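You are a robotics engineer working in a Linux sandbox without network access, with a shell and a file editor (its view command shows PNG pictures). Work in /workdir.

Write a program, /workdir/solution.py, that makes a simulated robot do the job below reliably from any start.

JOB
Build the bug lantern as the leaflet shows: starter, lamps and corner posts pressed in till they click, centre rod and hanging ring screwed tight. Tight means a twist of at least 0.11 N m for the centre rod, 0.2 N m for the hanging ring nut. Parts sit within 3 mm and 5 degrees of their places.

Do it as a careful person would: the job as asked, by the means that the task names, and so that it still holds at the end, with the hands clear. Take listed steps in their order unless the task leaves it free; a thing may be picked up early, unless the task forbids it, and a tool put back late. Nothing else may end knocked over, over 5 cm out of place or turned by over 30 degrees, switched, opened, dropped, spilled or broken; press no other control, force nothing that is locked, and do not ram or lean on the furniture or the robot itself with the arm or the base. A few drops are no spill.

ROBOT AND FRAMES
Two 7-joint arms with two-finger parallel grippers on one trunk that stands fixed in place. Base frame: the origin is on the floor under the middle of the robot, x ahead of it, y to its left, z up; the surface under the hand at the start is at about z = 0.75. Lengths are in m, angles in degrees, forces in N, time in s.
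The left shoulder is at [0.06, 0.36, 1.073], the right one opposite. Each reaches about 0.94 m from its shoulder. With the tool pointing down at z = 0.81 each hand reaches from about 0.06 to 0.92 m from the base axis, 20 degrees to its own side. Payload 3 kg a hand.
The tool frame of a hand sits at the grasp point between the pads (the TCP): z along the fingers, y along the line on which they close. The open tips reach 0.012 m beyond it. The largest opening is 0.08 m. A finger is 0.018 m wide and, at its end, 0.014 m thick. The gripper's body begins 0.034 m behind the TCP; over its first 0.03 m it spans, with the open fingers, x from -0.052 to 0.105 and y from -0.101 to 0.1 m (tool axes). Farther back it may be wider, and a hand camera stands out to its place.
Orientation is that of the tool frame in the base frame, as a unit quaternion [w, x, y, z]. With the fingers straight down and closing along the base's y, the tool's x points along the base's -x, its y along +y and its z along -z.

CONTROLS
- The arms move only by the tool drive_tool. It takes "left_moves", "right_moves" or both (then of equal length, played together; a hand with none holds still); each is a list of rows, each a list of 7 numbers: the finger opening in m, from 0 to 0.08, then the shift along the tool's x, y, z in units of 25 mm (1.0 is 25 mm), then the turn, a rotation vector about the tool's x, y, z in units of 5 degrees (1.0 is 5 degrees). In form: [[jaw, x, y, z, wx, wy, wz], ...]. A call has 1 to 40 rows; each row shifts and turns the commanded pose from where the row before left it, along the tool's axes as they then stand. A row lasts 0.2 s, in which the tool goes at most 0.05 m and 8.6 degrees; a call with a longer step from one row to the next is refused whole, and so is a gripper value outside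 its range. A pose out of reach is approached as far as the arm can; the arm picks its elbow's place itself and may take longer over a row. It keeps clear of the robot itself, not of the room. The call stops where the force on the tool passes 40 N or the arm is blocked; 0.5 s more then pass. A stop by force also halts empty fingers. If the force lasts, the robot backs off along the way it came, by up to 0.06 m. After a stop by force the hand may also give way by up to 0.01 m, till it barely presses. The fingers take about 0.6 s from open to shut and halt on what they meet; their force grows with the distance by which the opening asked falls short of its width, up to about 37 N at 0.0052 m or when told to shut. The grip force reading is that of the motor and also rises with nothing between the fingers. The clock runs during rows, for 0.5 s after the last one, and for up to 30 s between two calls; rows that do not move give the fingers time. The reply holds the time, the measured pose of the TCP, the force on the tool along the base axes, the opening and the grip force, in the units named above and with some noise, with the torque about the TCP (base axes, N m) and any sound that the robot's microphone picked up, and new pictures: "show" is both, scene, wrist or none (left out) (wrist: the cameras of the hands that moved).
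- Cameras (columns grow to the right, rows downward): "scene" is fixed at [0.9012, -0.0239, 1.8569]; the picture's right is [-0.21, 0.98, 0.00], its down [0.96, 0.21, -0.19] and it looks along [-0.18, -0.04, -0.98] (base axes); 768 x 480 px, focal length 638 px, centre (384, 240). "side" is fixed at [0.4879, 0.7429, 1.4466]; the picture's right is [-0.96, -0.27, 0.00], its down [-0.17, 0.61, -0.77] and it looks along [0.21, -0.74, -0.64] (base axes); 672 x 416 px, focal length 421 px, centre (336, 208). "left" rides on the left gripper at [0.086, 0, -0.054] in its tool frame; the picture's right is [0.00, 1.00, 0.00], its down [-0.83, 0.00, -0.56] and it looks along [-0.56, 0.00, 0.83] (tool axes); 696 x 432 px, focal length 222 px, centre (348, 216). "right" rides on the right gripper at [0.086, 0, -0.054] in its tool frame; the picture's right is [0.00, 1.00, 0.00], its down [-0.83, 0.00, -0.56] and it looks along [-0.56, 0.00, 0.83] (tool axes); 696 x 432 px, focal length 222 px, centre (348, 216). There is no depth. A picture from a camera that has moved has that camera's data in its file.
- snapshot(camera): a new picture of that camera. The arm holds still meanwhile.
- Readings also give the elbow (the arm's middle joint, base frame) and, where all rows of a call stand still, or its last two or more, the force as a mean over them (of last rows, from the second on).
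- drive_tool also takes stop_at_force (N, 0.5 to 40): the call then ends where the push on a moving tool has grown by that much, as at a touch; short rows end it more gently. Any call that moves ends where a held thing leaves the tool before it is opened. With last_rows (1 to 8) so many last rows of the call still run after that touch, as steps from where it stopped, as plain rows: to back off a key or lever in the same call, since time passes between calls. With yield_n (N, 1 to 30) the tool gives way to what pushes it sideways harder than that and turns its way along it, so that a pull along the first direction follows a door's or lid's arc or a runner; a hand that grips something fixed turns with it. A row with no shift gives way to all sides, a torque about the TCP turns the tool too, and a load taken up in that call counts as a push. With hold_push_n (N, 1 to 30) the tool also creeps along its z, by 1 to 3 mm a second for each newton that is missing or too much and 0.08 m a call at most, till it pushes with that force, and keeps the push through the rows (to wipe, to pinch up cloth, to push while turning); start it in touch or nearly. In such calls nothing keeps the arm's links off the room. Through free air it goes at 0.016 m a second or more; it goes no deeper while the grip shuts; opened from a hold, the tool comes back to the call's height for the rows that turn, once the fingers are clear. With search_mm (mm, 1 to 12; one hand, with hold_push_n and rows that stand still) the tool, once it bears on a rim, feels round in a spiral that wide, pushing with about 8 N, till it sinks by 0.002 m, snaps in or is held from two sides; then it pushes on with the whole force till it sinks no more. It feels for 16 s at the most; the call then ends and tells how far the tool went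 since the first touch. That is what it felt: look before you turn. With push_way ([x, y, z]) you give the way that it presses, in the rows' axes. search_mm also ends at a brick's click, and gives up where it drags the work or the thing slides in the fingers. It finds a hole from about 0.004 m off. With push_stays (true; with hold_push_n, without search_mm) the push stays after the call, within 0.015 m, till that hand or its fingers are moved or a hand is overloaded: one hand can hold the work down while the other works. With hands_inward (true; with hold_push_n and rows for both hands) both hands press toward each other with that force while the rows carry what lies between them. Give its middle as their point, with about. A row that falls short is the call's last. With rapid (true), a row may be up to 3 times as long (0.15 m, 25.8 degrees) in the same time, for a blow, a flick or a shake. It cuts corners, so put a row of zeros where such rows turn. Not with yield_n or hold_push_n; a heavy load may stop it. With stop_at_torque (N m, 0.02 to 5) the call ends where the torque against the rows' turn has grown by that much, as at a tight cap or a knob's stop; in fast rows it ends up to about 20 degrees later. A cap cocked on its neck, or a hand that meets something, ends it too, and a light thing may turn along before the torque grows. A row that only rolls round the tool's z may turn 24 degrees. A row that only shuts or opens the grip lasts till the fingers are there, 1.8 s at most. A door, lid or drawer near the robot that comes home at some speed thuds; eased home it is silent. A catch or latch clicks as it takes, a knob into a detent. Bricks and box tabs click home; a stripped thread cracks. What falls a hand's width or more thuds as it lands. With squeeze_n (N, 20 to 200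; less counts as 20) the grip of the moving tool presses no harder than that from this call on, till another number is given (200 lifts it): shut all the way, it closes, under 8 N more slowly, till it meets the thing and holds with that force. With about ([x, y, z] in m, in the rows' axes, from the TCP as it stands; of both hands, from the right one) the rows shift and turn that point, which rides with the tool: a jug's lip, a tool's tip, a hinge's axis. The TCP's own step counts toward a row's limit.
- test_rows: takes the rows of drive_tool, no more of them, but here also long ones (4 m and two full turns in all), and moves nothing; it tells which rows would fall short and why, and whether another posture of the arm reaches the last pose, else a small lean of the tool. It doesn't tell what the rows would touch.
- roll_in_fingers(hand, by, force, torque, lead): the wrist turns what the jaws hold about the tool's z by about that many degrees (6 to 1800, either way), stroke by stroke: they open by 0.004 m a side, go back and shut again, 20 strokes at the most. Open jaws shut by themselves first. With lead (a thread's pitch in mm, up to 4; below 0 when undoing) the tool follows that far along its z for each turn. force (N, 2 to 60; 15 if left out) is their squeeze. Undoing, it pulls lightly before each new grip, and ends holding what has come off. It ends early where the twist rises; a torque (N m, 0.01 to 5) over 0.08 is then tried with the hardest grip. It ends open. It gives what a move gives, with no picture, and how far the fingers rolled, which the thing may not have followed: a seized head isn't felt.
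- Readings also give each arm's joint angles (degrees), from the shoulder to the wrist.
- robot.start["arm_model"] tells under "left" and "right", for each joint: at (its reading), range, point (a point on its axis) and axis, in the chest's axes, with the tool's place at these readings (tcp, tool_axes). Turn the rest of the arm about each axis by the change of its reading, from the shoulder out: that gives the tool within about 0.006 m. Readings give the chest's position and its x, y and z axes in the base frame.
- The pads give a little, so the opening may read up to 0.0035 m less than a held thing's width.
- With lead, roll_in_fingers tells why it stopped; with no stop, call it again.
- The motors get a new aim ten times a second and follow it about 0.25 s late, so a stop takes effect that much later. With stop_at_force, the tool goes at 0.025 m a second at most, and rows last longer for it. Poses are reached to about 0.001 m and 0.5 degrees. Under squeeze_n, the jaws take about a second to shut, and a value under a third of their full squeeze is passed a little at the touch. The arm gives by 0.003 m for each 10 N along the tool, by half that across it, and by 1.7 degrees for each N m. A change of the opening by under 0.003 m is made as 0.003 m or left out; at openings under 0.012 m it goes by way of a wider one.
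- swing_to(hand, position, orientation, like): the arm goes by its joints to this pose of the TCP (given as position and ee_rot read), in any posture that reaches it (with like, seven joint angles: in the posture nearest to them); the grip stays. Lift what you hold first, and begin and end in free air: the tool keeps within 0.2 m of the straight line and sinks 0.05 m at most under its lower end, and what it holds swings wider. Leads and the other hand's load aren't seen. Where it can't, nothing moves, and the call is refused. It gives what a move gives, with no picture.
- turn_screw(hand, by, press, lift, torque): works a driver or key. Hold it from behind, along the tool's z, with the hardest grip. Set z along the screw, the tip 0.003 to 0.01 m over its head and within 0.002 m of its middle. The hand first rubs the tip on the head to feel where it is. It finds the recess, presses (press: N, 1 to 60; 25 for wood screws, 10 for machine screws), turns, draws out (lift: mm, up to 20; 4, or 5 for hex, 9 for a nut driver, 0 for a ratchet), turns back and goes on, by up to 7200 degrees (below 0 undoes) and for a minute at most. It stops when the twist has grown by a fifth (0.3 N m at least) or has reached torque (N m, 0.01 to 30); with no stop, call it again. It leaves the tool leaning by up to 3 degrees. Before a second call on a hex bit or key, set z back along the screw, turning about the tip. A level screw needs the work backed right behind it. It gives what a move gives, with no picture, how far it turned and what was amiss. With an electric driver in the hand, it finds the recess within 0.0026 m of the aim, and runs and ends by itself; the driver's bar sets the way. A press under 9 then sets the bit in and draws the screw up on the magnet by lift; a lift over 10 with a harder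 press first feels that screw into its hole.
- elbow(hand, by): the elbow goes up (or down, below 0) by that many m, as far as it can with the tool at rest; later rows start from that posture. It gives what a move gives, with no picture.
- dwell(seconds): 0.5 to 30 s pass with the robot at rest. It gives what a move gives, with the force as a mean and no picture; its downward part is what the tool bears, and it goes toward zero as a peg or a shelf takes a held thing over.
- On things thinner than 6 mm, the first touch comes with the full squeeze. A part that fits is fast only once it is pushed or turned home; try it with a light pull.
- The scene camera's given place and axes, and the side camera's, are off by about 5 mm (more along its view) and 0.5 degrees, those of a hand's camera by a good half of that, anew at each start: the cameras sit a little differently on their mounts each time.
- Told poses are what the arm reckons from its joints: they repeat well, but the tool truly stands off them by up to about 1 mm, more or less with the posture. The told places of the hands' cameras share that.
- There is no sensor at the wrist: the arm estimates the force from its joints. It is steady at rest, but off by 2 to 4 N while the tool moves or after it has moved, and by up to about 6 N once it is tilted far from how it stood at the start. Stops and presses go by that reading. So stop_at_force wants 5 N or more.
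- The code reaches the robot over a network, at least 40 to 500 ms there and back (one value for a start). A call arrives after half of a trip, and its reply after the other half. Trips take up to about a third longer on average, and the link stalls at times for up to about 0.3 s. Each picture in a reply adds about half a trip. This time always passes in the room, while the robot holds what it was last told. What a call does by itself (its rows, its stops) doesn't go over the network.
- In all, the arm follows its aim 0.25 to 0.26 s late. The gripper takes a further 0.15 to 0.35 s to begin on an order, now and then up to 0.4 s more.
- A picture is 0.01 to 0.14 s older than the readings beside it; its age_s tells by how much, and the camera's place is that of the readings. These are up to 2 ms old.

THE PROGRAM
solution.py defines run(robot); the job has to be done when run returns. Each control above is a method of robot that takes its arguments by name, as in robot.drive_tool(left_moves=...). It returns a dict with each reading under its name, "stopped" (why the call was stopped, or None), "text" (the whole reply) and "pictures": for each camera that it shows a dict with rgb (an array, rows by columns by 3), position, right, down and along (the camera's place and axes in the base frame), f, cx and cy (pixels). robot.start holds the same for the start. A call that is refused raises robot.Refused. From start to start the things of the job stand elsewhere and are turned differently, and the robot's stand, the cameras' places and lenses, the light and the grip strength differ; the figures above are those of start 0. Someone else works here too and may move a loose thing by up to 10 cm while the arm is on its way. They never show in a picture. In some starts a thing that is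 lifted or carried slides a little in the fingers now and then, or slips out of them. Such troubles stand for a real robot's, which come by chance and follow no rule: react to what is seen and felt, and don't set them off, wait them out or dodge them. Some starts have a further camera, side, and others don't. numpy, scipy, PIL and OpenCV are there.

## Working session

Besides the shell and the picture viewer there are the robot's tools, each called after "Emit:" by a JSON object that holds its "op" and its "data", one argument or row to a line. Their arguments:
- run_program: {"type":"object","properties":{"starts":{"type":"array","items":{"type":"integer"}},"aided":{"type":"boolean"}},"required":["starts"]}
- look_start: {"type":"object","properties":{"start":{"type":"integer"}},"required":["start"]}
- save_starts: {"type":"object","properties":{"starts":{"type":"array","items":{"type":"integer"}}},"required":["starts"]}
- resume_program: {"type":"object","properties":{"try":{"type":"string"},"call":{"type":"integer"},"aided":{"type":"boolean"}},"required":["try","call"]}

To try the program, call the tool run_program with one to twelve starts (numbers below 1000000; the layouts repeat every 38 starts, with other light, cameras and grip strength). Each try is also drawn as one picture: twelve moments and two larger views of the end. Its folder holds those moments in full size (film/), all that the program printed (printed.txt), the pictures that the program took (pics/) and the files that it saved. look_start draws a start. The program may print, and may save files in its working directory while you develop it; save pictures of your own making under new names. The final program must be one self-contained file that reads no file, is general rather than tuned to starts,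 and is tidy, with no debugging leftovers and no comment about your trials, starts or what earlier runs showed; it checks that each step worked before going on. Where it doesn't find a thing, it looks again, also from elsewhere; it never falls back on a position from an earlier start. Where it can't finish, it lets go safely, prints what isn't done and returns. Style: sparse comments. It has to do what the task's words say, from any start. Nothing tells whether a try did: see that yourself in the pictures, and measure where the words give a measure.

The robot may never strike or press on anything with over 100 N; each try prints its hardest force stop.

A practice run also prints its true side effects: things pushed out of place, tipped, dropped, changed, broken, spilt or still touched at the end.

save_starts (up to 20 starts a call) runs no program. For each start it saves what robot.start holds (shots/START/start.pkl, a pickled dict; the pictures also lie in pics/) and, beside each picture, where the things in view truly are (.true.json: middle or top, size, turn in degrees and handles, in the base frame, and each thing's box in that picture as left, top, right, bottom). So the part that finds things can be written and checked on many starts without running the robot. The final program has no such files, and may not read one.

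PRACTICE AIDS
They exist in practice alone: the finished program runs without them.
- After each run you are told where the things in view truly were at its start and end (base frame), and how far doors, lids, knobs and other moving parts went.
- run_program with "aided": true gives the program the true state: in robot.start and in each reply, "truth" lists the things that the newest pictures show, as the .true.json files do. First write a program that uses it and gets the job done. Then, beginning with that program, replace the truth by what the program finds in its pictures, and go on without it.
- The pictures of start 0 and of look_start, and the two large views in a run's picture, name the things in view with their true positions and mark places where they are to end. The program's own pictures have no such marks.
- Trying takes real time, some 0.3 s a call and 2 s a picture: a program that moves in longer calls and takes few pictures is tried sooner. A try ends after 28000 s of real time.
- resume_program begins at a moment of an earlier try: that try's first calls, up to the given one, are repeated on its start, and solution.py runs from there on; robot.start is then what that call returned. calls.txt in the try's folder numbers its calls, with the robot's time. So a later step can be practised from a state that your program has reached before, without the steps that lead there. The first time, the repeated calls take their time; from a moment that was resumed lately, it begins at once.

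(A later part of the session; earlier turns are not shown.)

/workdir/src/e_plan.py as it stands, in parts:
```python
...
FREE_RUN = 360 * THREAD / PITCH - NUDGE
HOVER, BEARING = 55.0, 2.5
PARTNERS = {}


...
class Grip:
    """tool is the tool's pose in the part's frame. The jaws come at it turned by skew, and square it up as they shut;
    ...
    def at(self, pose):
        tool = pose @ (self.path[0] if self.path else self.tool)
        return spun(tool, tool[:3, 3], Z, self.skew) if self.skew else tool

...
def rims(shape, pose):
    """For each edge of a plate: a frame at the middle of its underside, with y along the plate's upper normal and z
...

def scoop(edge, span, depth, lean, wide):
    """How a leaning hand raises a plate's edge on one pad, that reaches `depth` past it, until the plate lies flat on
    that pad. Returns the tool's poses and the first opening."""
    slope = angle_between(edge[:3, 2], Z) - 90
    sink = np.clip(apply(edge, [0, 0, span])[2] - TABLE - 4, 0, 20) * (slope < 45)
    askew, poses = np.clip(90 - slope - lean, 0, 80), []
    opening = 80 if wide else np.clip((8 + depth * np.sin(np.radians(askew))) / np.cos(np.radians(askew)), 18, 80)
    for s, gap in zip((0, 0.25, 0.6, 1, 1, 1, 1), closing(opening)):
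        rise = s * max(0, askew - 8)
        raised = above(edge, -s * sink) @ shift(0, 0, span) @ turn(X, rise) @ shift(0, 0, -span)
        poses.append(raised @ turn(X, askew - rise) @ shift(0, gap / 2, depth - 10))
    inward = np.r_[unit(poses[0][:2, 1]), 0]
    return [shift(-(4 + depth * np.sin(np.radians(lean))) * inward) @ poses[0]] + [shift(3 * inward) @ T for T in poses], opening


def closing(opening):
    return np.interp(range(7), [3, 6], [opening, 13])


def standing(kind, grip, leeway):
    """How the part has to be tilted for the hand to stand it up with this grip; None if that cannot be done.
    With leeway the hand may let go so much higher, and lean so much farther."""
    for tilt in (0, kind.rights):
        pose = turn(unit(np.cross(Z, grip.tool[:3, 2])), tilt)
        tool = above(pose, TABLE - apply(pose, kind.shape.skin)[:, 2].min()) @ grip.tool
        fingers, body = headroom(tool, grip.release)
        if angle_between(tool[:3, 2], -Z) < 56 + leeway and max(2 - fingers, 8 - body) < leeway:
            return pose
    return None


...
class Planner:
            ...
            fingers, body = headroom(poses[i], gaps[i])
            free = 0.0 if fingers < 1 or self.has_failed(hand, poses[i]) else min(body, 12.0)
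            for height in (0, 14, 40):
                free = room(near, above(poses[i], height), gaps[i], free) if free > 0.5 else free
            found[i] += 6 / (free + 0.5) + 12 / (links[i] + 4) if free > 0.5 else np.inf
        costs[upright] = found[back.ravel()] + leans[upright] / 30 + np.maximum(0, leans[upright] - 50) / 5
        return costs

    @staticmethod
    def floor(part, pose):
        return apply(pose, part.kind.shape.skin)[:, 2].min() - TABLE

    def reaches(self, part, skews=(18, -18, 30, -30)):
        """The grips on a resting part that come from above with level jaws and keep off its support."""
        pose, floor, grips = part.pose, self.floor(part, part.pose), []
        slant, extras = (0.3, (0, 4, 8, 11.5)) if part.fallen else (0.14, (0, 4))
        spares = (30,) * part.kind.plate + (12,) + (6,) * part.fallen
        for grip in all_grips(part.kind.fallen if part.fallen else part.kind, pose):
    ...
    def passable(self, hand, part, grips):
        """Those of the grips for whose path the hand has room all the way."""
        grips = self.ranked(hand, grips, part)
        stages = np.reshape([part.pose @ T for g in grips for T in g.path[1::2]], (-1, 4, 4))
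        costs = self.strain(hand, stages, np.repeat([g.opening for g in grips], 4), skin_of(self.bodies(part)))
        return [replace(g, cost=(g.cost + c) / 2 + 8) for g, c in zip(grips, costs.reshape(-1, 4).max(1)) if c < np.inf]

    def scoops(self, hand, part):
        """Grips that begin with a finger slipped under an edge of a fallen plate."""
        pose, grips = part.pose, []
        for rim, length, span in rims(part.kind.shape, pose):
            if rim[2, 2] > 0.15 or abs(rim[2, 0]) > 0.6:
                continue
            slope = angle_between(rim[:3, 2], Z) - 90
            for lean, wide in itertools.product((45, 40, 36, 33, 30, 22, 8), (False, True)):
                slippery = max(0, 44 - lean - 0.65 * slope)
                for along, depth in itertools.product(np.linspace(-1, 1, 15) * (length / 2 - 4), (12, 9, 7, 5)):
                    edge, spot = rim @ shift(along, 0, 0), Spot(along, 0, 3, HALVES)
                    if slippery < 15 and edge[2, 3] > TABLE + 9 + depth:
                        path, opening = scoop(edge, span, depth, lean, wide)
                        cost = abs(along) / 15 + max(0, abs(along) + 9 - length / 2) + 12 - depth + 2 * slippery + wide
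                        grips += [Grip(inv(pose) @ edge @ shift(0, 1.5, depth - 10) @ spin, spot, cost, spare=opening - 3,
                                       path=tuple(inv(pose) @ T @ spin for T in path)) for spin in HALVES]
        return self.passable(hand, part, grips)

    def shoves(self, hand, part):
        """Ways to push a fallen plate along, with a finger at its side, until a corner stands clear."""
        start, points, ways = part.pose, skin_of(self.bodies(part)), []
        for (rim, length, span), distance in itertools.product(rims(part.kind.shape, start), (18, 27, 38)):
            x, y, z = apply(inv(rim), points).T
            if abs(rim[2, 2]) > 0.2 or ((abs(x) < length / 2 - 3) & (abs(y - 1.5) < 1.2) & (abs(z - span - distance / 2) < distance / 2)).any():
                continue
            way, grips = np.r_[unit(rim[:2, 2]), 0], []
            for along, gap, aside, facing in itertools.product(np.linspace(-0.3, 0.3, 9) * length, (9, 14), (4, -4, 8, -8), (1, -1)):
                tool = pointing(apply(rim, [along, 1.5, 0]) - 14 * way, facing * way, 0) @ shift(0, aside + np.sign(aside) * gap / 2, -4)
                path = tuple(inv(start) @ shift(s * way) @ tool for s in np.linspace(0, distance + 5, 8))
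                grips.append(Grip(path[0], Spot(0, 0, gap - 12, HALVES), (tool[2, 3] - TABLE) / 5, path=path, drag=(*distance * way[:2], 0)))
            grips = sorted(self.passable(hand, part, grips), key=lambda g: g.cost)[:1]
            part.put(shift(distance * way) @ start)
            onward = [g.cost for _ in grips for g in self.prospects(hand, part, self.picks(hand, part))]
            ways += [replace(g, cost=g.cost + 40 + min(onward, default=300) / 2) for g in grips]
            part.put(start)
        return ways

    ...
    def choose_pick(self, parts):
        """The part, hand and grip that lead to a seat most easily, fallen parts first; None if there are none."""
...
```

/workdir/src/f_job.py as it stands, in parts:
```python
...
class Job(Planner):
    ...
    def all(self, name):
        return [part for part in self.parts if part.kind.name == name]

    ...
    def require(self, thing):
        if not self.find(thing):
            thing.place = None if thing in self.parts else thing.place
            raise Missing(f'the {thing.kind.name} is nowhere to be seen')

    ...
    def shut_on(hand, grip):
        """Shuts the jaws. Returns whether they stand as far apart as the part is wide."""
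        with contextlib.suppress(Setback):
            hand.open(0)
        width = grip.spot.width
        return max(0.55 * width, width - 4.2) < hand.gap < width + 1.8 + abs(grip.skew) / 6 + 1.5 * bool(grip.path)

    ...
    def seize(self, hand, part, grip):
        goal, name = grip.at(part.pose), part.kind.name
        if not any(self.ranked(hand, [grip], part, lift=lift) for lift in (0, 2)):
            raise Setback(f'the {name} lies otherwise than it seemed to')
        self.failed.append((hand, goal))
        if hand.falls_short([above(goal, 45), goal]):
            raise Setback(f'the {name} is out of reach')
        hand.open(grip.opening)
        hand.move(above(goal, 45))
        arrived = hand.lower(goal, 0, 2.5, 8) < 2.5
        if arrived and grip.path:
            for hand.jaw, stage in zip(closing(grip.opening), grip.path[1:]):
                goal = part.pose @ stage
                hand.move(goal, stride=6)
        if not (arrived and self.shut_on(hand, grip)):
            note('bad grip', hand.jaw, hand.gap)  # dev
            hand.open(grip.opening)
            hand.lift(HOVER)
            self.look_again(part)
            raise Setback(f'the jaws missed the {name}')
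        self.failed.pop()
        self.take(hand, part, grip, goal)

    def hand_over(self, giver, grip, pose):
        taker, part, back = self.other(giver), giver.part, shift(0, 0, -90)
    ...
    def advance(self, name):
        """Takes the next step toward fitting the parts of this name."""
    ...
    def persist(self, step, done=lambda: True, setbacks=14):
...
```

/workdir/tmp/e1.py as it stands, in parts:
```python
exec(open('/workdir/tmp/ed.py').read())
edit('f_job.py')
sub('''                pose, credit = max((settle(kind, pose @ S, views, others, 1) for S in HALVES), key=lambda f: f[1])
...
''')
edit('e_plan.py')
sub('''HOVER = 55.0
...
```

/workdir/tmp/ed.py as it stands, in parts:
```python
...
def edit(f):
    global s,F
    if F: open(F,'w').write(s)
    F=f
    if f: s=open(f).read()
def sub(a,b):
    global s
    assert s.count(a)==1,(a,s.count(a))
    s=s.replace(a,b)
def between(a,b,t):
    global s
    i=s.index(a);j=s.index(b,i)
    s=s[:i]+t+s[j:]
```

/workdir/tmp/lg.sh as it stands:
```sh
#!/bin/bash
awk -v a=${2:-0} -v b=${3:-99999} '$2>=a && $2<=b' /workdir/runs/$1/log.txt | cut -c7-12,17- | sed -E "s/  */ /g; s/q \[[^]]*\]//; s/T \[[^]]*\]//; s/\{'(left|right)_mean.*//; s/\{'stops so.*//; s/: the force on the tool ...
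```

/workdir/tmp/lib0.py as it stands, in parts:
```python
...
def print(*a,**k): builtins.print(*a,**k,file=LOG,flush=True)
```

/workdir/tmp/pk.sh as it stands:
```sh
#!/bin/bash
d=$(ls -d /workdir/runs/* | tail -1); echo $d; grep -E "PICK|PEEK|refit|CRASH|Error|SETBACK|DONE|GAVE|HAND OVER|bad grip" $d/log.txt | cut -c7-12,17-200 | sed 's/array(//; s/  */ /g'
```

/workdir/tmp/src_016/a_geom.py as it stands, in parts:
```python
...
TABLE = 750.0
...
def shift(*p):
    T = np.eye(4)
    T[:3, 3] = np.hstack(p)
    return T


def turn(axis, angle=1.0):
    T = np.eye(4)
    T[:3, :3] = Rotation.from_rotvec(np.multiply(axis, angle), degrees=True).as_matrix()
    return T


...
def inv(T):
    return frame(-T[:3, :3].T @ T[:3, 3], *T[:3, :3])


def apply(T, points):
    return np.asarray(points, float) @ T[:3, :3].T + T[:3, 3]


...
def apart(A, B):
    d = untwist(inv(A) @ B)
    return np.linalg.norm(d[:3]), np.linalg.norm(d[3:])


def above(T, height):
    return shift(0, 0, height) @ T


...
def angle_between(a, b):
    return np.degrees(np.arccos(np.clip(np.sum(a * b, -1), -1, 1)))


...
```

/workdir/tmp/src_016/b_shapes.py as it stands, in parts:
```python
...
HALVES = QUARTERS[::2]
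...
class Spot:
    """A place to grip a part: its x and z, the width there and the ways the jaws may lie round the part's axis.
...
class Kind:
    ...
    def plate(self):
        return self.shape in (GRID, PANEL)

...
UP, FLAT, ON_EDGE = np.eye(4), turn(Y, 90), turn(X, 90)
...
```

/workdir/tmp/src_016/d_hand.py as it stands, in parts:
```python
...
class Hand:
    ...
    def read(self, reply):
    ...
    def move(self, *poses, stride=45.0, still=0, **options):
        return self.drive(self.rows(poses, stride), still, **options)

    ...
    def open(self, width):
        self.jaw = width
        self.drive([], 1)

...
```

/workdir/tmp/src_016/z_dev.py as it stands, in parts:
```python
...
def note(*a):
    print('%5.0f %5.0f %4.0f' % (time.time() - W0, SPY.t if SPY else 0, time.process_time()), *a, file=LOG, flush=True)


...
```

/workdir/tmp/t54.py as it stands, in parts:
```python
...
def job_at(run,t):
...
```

```bash
cd /workdir; rm -rf tmp/src_019; cp -r src tmp/src_019; cd src; python3 - <<'EOF'
exec(open('/workdir/tmp/ed.py').read())
edit('e_plan.py')
between('def scoop(edge', 'def standing(', '''def scoop(edge, span, depth, askew):
    """How a hand that is askew to a plate pinches its edge, with one pad reaching `depth` under it, and swings it up
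    until it lies flat between the pads. Returns the tool's poses and the opening."""
    sin, cos = np.sin(np.radians(askew)), np.cos(np.radians(askew))
    opening = max(18, (7 + depth * sin) / cos)
    under = edge @ shift(0, 0, 1) @ turn(X, askew) @ shift(0, opening / 2 - 5 * (askew < 20), depth - 10)
    swing = [apply(edge @ shift(0, 0, span) @ turn(X, rise), [0, 0, -span]) - edge[:3, 3] for rise in np.linspace(0, askew, 7)]
    return [shift(way) @ under for way in (-(depth * cos + 7) * edge[:3, 2], *swing)], opening


''')
between('    def scoops(self', '    def shoves(', '''    def scoops(self, hand, part):
        """Grips that begin with a finger slipped under an edge of a fallen plate."""
        pose, grips = part.pose, []
        for rim, length, span in rims(part.kind.shape, pose):
            for along, askew, depth in itertools.product(np.linspace(-1, 1, 15) * (length / 2 - 4), ASKEW, (12, 9, 7)):
                edge, spot = rim @ shift(along, 0, 0), Spot(along, 0, 3, HALVES)
                if rim[2, 2] < 0.15 and abs(rim[2, 0]) < 0.6 and edge[2, 3] > TABLE + 6 + depth:
                    path, opening = scoop(edge, span, depth, askew)
                    cost = abs(along) / 15 + max(0, abs(along) + 9 - length / 2) + 12 - depth + (askew / 16) ** 2
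                    grips += [Grip(inv(pose) @ edge @ shift(0, 1.5, depth - 10) @ spin, spot, cost, spare=opening - 3,
                                   path=tuple(inv(pose) @ T @ spin for T in path)) for spin in HALVES]
        return self.passable(hand, part, grips)

''')
sub('HOVER, BEARING = 55.0, 2.5\n', 'HOVER, BEARING = 55.0, 2.5\nASKEW = (0, 12, 24, 35, 45, 52, 57, 60, 63)\n')
edit('f_job.py')
sub('''        if arrived and grip.path:
            for hand.jaw, stage in zip(closing(grip.opening), grip.path[1:]):
                goal = part.pose @ stage
                hand.move(goal, stride=6)
        if not (arrived and self.shut_on(hand, grip)):
''', '''        if not (arrived and (self.pinch(hand, part, grip) if grip.path else self.shut_on(hand, grip))):
''')
sub('''        self.failed.pop()
        self.take(hand, part, grip, goal)

    def hand_over''', '''        self.failed.pop()
        self.take(hand, part, grip, hand.pose if grip.path else goal)

    def hand_over''')
sub('''    @staticmethod
    def take(''', '''    def pinch(self, hand, part, grip):
        """Takes a fallen plate by an edge and swings it up. If it does not come to lie flat in the jaws, it is set back."""
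        stages = [part.pose @ stage for stage in grip.path[1:]]
        hand.move(stages[0], stride=6)
        self.shut_on(hand, grip)
        if hand.gap < 1.2:
            return False
        with contextlib.suppress(Setback):
            hand.move(*stages[1:], above(stages[-1], 10), stride=6, still=2)
        note('  pinched', hand.gap)  # dev
        if hand.gap > 5:
            hand.move(*stages[::-1], stride=6, stop_at_force=12)
            return False
        return hand.gap > 1.2

    @staticmethod
    def take(''')
sub(" + abs(grip.skew) / 6 + 1.5 * bool(grip.path)", " + abs(grip.skew) / 6")
edit(None)
EOF
cd ..; cat > tmp/exp.py <<'EOF'
name = part.kind.name
job.require(part)
try:
    job.persist(lambda: job.advance(name), lambda: part.holder is job.base, 3)
except (Setback, robot.Refused) as e:
    note('GAVE UP', name, e)
EOF
sed -i 's/bad grip"/bad grip|pinched|sight2"/' tmp/pk.sh; tmp/build.sh /workdir/tmp/lab1.py; cat tmp/t112.py
```

```text
2414 solution.py
exec(open('t54.py').read().split("if __name__")[0])
exec(open('/workdir/src/z_dev.py').read().split('def log_pick')[0].split('def grip_text')[1].join(['def grip_text','']))
import time
for run,t,name in (('016_start2',750,'wire grid'),('016_start2',1462,'guard panel'),('016_start2',1752,'guard panel'),('016_start16',405,'wire grid'),('016_start16',622,'wire grid'),('016_start16',1227,'guard panel'),('016_start33',1280,'guard panel'),('016_start25',1950,'guard panel'),('016_start7',713,'wire grid'),('016_start7',1575,'guard panel'),('016_start12',850,'guard panel')):
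    R,i,J=job_at(run,t)
    for p in J.all(name):
        if p.holder is None:
            p.fallen=True
            for q in J.parts: q.done=q.holder is J.base
            t0=time.time(); way=J.choose_pick([p])
            print(run,t,name,apply(p.pose,p.kind.shape.middle),100*p.pose[:3,2],'%.0fs'%(time.time()-t0),end=' ')
            if way:
                _,h,g=way; T=g.at(p.pose); print(h.name,g.tool[:3,3],'lean %.0f'%angle_between(T[:3,2],-Z),100*T[:3,2],'open %.0f'%g.opening,'cost %.0f'%g.cost,g.drag and np.round(g.drag))
            else: print(None)
```

```bash
cd /workdir/src; python3 - <<'EOF'
exec(open('/workdir/tmp/ed.py').read())
edit('e_plan.py')
sub('''    opening = max(18, (7 + depth * sin) / cos)
    under = edge @ shift(0, 0, 1) @ turn(X, askew) @ shift(0, opening / 2 - 5 * (askew < 20), depth - 10)
''', '''    gap = (7 + depth * sin) / cos
    under = edge @ shift(0, 0, 1) @ turn(X, askew) @ shift(0, gap / 2, depth - 10)
''')
sub('''*swing)], opening
''', '''*swing)], max(18, gap)
''')
edit(None)
EOF
cd ../tmp; ../tmp/build.sh /workdir/tmp/lab1.py; cat t54.py | head -40; cat > t114.py <<'EOF'
exec(open('t54.py').read().split("if __name__")[0])
import time, glob, re
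for f in sorted(glob.glob('/workdir/runs/019_start*/log.txt')):
    run=f.split('/')[-2]; L=open(f).read().split('\n'); seen=[]
    for k,l in enumerate(L):
        if ('SCOOP' in l or 'no way to take' in l):
            t=int(l.split()[1]); name='wire grid' if 'grid' in l else 'guard panel'
            R,i,J=job_at(run,t)
            for p in J.all(name):
                if p.holder is None:
                    c=apply(p.pose,p.kind.shape.middle)
                    key=(c,len([q for q in J.parts if q.holder is J.rack]))
                    if any(np.linalg.norm(c-o[0])<15 and o[1]==key[1] for o in seen): continue
                    seen.append(key)
                    p.fallen=True
                    for q in J.parts: q.done=q.holder is J.base
                    t0=time.time(); way=J.choose_pick([p])
                    print(run[4:],t,name[-5:],(c-J.rack.pose[:3,3]).round(),(100*p.pose[:3,2]).round(),'%.0fs'%(time.time()-t0),end=' ')
                    if way:
                        _,h,g=way; T=g.at(p.pose); print(h.name[0],g.tool[:3,3].round(),'lean %.0f'%angle_between(T[:3,2],-Z),'askew %.0f'%apart(g.tool,inv(p.pose)@T)[1],'cost %.0f'%g.cost,g.drag and np.round(g.drag),flush=True)
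                    else: print(None,flush=True)
EOF
OMP_NUM_THREADS=1 timeout 560 python3 t114.py 2>&1 | sed 's/  */ /g; s/\. / /g; s/\.\]/]/g'
```

```text
2414 solution.py
exec(open('rv.py').read())
np.set_printoptions(precision=0)
def job_at(run,t):
    R=Run(run); i=max(k for k,r in enumerate(R.rec) if r['t']<=t)
    n=int(run.split('start')[1])%38
    d=pickle.load(open(f'/workdir/shots/{n}/start.pkl','rb'))
    J=Job(type('R',(),{'start':d,'Refused':Exception}))
    for th,(name,T,h) in zip(J.things,R.state(i)):
        th.place,th.holder=T,None
    for th,(name,T,h) in zip(J.things,R.state(i)):
        if h in('base','rack','tray'): th.put(T,getattr(J,h))
    return R,i,J
if __name__=='__main__':
  for run,t in (('011_start40',559),('011_start66',481)):
    R,i,J=job_at(run,t); h=J.hands[1]
    print(run,h.arm.points[0],J.tray.pose[:3,3],yaw_of(J.tray.pose))
    for p in J.all('lamp')+J.all('hanging ring')+J.all('starter'):
        print(p.kind.name,p.holder and p.holder.kind.name,p.pose[:3,3],100*p.pose[:3,2],100*p.pose[:3,0],'in tray',apply(inv(J.tray.pose),apply(p.pose,p.kind.shape.middle)), [ (t['centre'],t['yaw'],t['tilt']) for k in range(8) for t in [R.truth(k,p.kind.name,apply(p.pose,p.kind.shape.middle))] if t][:1])
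    p=[p for p in J.all('lamp') if p.holder is None][0]
    m=apply(p.pose,[0,0,61])-h.arm.points[0]
    print('r',np.linalg.norm(m[:2]),'off',angle_between(unit(m[:2]),p.pose[:2,2]))
    G=J.touches(p);tools=np.array([g.at(p.pose) for g in G]);q,miss=h.arm.solve(tools)
    pts=skin_of(J.bodies())
    for g,T,ms in zip(G,tools,miss):
        if ms<8: print(T[:3,3],100*T[:3,2],'miss %.1f'%ms,np.round(headroom(T,g.opening),1),'room %.1f'%room(pts,T,g.opening))
    G=J.reaches(p);tools=np.array([g.at(p.pose) for g in G]);q,miss=h.arm.solve(tools)
    for k in np.argsort(miss)[:8]:
        g,T=G[k],tools[k];print('grip',g.spot.z,g.skew,T[:3,3],100*T[:3,2],'miss %.1f'%miss[k],np.round(headroom(T,g.opening),1),'room %.1f'%room(pts,T,g.opening))
start1 252 grid [ -18 -118 31] [ 0 87 50] 5s l [43 -0 70] lean 44 askew 57 cost 34 None
start1 633 panel [-37 120 36] [ 0 -82 57] 4s l [-58 0 73] lean 49 askew 52 cost 32 None
start1 803 panel [-13 119 36] [ -1 -81 58] 4s l [-58 0 73] lean 50 askew 52 cost 33 None
start1 968 panel [-28 -30 21] [ 0 -100 8] 4s l [-63 0 66] lean 27 askew 63 cost 39 None
start1 1226 panel [-47 -33 23] [ 10 -99 6] 5s l [61 0 31] lean 29 askew 60 cost 39 None
start10 243 grid [-37 -97 50] [-0 47 88] 10s l [ 0 -0 98] lean 4 askew 24 cost 14 None
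start10 243 grid [ -27 -280 100] [ -0 0 100] 20s l [ 0 0 96] lean 0 askew 0 cost 4 None
start10 894 panel [-25 -78 23] [ 0 -94 33] 5s l [58 0 86] lean 33 askew 63 cost 36 None
start10 1142 panel [ -2 -78 23] [ -0 -94 34] 4s l [-58 -0 73] lean 33 askew 63 cost 37 None
start11 235 grid [-41 -89 51] [ 0 34 94] 9s None
start11 768 panel [-39 8 52] [-0 44 90] 8s l [74 -6 91] lean 0 askew 0 cost 67 [38 0 0]
start11 768 panel [ -47 -213 222] [ -0 -0 100] 10s l [ 0 0 100] lean 0 askew 0 cost 4 None
start11 988 panel [ 1 4 59] [-7 27 96] 3s l [-37 -0 100] lean 16 askew 0 cost 6 None
start11 1093 panel [-34 18 172] [ -4 -6 100] 7s l [ 0 0 100] lean 4 askew 0 cost 5 None
start11 1205 panel [-29 -26 22] [ -2 -94 33] 5s l [58 0 66] lean 33 askew 63 cost 37 None
start11 1352 panel [ -5 -25 25] [ -2 -92 38] 4s l [-58 0 66] lean 34 askew 63 cost 35 None
start13 209 grid [ -52 -117 168] [ 5 7 100] 33s l [-0 -0 96] lean 5 askew 0 cost 4 None
start13 379 grid [-35 29 54] [ -0 0 100] 9s l [ 0 -0 98] lean 0 askew 0 cost 13 None
start13 436 grid [-25 -26 54] [ 0 -0 100] 10s l [-24 0 96] lean 0 askew 0 cost 5 None
start13 533 grid [ -79 -102 50] [-100 -0 -1] 13s l [ 0 -0 98] lean 42 askew 52 cost 20 None
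start13 942 panel [-34 9 52] [-0 44 90] 4s None
start13 1274 panel [-30 9 52] [-0 44 90] 6s l [ 0 -0 102] lean 14 askew 12 cost 14 None
start14 286 grid [ -28 -178 27] [ 3 -88 48] 8s None
start14 969 panel [-26 93 51] [ 0 -40 92] 3s l [ 56 -0 102] lean 23 askew 0 cost 39 None
start15 196 grid [ -47 -138 171] [ -4 -5 100] 22s l [ 0 0 96] lean 4 askew 0 cost 4 None
start15 311 grid [-47 -86 174] [ -5 -7 100] 20s l [-0 0 96] lean 5 askew 0 cost 5 None
start15 410 grid [ -47 -145 17] [ -1 -96 -28] 5s None
start15 505 grid [ -24 -145 16] [ -1 -97 -24] 8s None
start15 897 panel [ -51 -210 223] [ 1 0 100] 13s l [ 0 0 100] lean 0 askew 0 cost 4 None
start15 897 panel [-41 29 56] [ -0 -0 100] 5s l [ 0 0 102] lean 0 askew 0 cost 12 None
start3 207 grid [ -52 -133 176] [ 4 -2 100] 21s l [ 0 0 96] lean 3 askew 0 cost 4 None
start3 314 grid [ -73 -118 31] [ 0 86 51] 7s l [43 0 76] lean 47 askew 52 cost 33 None
start3 584 grid [ -28 -117 31] [-1 85 52] 6s l [43 -0 83] lean 48 askew 52 cost 33 None
start3 1266 panel [-33 10 52] [-1 40 91] 2s None
start4 252 grid [ -29 -177 27] [ -1 -89 46] 5s l [-48 0 57] lean 40 askew 63 cost 40 None
start4 965 panel [-58 -38 21] [ 1 -100 -0] 5s l [63 0 18] lean 27 askew 63 cost 42 None
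start4 965 panel [ 14 -289 209] [ 0 -0 100] 11s r [ 0 -0 100] lean 15 askew 0 cost 5 None
start5 400 grid [-35 31 54] [ -0 -0 100] 7s l [-0 0 98] lean 0 askew 0 cost 12 None
start5 901 grid [-233 149 -13] [42 0 91] 10s l [-0 -0 96] lean 10 askew 0 cost 5 None
start5 901 grid [-34 -45 48] [-0 50 86] 4s None
start6 191 grid [ -48 -133 171] [ -4 -1 100] 14s l [ 0 0 96] lean 2 askew 0 cost 4 None
start6 350 grid [ -31 -118 32] [ 0 86 51] 6s l [43 0 83] lean 48 askew 52 cost 33 None
start6 806 panel [-56 156 23] [ -1 -96 29] 5s l [ -0 0 102] lean 28 askew 45 cost 19 None
start6 978 panel [-56 171 15] [ 1 -97 24] 3s l [ -0 0 105] lean 19 askew 57 cost 24 None
start8 189 grid [ -37 -132 177] [ -1 -0 100] 21s l [-0 0 96] lean 1 askew 0 cost 4 None
start8 354 grid [-43 -38 51] [-0 39 92] 6s None
start8 769 panel [-39 3 60] [ 1 -31 95] 27s l [-74 -13 91] lean 0 askew 0 cost 67 [38 -1 0]
start8 821 panel [-1 1 58] [ -4 -25 97] 4s l [ 37 0 100] lean 15 askew 0 cost 6 None
start8 923 panel [-46 -15 181] [ -2 2 100] 7s l [ 0 0 100] lean 2 askew 0 cost 5 None
start8 1030 panel [-36 51 24] [ -0 100 0] 6s l [-63 0 52] lean 27 askew 63 cost 38 None
start9 730 panel [-41 186 11] [ -1 99 -16] 11s l [74 6 72] lean 0 askew 0 cost 73 [38 0 0]
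start9 782 panel [ -2 186 11] [ -0 99 -16] 2s l [-40 0 -3] lean 18 askew 63 cost 46 None
start9 846 panel [ -2 207 8] [ -0 99 -15] 6s l [-74 -5 52] lean 0 askew 0 cost 200 [38 0 0]
start9 961 panel [ 24 211 7] [ -1 99 -10] 2s None
```

Emit:
{"op": "resume_program", "data": {
  "try": "020_start8",
  "call": 88,
  "aided": true
}}

```text
start 8: the program ran to its end; ended at 514 s after 124 calls; force stops 0; side effects: none; picture: runs/023_start8/film.png
truly, at the start (base frame, m): bug lantern base middle [0.767, 0.042, 0.773], turned -86.0 degrees; guard panel middle [0.668, 0.458, 0.806], turned 0.0 degrees; guard panel middle [0.668, 0.408, 0.806], turned 0.0 degrees; guard panel middle [0.668, 0.358, 0.806], turned 0.0 degrees; guard panel middle [0.668, 0.308, 0.806], turned 0.0 degrees; wire grid middle [0.668, 0.254, 0.804], turned 0.0 degrees; wire grid middle [0.668, 0.204, 0.804], turned 0.0 degrees; lantern roof middle [0.713, -0.167, 0.772], turned -8.0 degrees; corner post middle [0.795, 0.21, 0.814], turned 0.0 degrees; corner post middle [0.795, 0.29, 0.814], turned 0.0 degrees; corner post middle [0.795, 0.37, 0.814], turned 0.0 degrees; corner post middle [0.795, 0.45, 0.814], turned 0.0 degrees; violet lamp middle [0.733, -0.348, 0.806], turned -1.0 degrees; violet lamp middle [0.899, -0.25, 0.758], turned -121.0 degrees; lamp starter middle [0.613, -0.36, 0.771], turned -1.0 degrees; centre rod middle [0.8, -0.284, 0.834], turned -1.0 degrees
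truly, at the end (base frame, m): bug lantern base middle [0.654, 0.047, 0.773], turned -88.0 degrees; guard panel middle [0.656, -0.018, 0.846], turned 1.0 degrees; guard panel middle [0.653, 0.114, 0.846], turned 2.0 degrees; guard panel middle [0.72, 0.049, 0.846], turned -89.0 degrees; guard panel middle [0.69, 0.249, 0.772], turned 1.0 degrees; wire grid middle [0.627, 0.047, 0.83], turned -88.0 degrees; wire grid middle [0.683, 0.048, 0.83], turned -88.0 degrees; lantern roof middle [0.713, -0.167, 0.772], turned -8.0 degrees; corner post middle [0.804, 0.214, 0.814], turned 1.0 degrees; corner post middle [0.802, 0.294, 0.814], turned 1.0 degrees; corner post middle [0.8, 0.374, 0.814], turned 1.0 degrees; corner post middle [0.798, 0.454, 0.814], turned 1.0 degrees; violet lamp middle [0.733, -0.348, 0.806], turned -1.0 degrees; violet lamp middle [0.899, -0.25, 0.758], turned -121.0 degrees; lamp starter middle [0.613, -0.36, 0.771], turned -1.0 degrees; centre rod middle [0.8, -0.284, 0.834], turned -1.0 degrees
```

```bash
cd /workdir; tmp/pk.sh | cut -c1-160
```

```text
/workdir/runs/023_start8
 226 refit guard panel 1.18 [667.1 300.4 770.8] z[ 0 -100 0] yaw -0.0 ERR [-0.9 0.4 -1.2] tilt 89.9/90 yaw -0.0/0.0
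 226 PICK guard panel left spot(0,100,w3) at [ 0. 0. 100.] along [ 0. 0. -100.] x [-100. 0. 0.] skew 0 drag None cost 4.0 lean 0 [ 0. 28. -0. 115. -0. 38. 0.]
 251 refit rack 1.10 [709.3 330.7 749.3] z[ 0 0 100] yaw -0.2 
 262 refit base 0.93 [652.8 48.8 749.3] z[ 0 0 100] yaw -88.6 ERR [-1.1 1.7 -1.7] tilt 0.1/0 yaw -88.6/-88.0
 264 refit base 0.97 [652.9 48.8 749.4] z[ 0 0 100] yaw -88.3 ERR [-1.1 1.8 -1.6] tilt 0.1/0 yaw -88.3/-88.0
 274 DONE guard panel
 274 PICK guard panel left spot(0,100,w3) at [ 0. -0. 100.] along [ 0. 0. -100.] x [-100. 0. 0.] skew 0 drag None cost 4.4 lean 0 [ -9. 29. -0. 113. -0. 38. -9.
 288 refit rack 1.10 [708.8 330.6 749. ] z[ 0 0 100] yaw -0.2 
 299 refit base 0.99 [653.4 48.4 749.6] z[ 0 0 100] yaw -88.7 ERR [-0.6 1.3 -1.4] tilt 0.1/0 yaw -88.7/-88.0
 301 refit base 0.95 [653.1 48.1 749.8] z[ 0 0 100] yaw -88.7 ERR [-0.8 1.1 -1.2] tilt 0.2/0 yaw -88.7/-88.0
 311 DONE guard panel
 311 PICK guard panel left spot(0,100,w3) at [ -0. -0. 100.] along [ 0. 0. -100.] x [-100. 0. 0.] skew 0 drag None cost 4.2 lean 0 [ -4. 28. -0. 114. -0. 38. -4
 323 refit rack 1.07 [709. 330.4 748.6] z[ 0 0 100] yaw -0.0 
 333 refit base 0.91 [653. 48.5 749.6] z[ 0 0 100] yaw -88.4 ERR [-0.9 1.5 -1.4] tilt 0.2/0 yaw -88.4/-88.0
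 343 DONE guard panel
 343 PICK guard panel left spot(0,0,w3) at [-63. 0. 52.] along [100. 0. 0.] x [ -0. -0. -100.] skew 0 drag None cost 38.5 SCOOP open 29 lean 27 [ 30. 35. -19. 1
 354 refit guard panel 1.27 [667.4 300. 770.8] z[ 0 -100 0] yaw 0.2 ERR [ 0.5 1. -1.4] tilt 90.2/90 yaw 0.2/0.0
 367 pinched 18.4
 373 bad grip 0 19.0
 395 refit guard panel 1.17 [672.7 300.9 771.2] z[ 0 -100 0] yaw 0.1 ERR [-0.2 0.9 -1. ] tilt 90.2/90 yaw 0.1/0.0
 395 SETBACK: the jaws missed the guard panel
 409 PICK guard panel left spot(-13.7143,0,w3) at [-61. 0. 65.7] along [100. 0. 0.] x [ -0. 0. -100.] skew 0 drag None cost 38.5 SCOOP open 33 lean 27 [ 32. 36.
 423 refit guard panel 1.29 [673.4 300.3 771.1] z[ 0 -100 -1] yaw 0.2 ERR [ 0.6 0.3 -1.2] tilt 90.3/90 yaw 0.2/0.0
 432 pinched 0.0
 432 bad grip 0 0.0
 454 refit guard panel 1.17 [686.8 300.5 771. ] z[ 1 -100 0] yaw 0.4 ERR [-0.8 0.5 -1. ] tilt 90.0/90 yaw 0.4/0.0
 454 SETBACK: the jaws missed the guard panel
 468 PICK guard panel left spot(-13.7143,0,w3) at [-63. -0. 65.7] along [100. -0. 0.] x [ 0. 0. -100.] skew 0 drag None cost 38.4 SCOOP open 29 lean 27 [ 30. 37
 482 refit guard panel 1.30 [687.4 300.4 770.8] z[ 1 -100 0] yaw 0.4 ERR [-0.1 0.4 -1.5] tilt 90.3/90 yaw 0.4/0.0
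 493 pinched 0.0
 493 bad grip 0 0.0
 514 refit guard panel 1.16 [687.8 301.7 770.5] z[ 2 -100 0] yaw 1.4 ERR [-1. 0.8 -1.3] tilt 89.8/90 yaw 1.4/1.0
 514 SETBACK: the jaws missed the guard panel
 514 GAVE UP guard panel the jaws missed the guard panel
```

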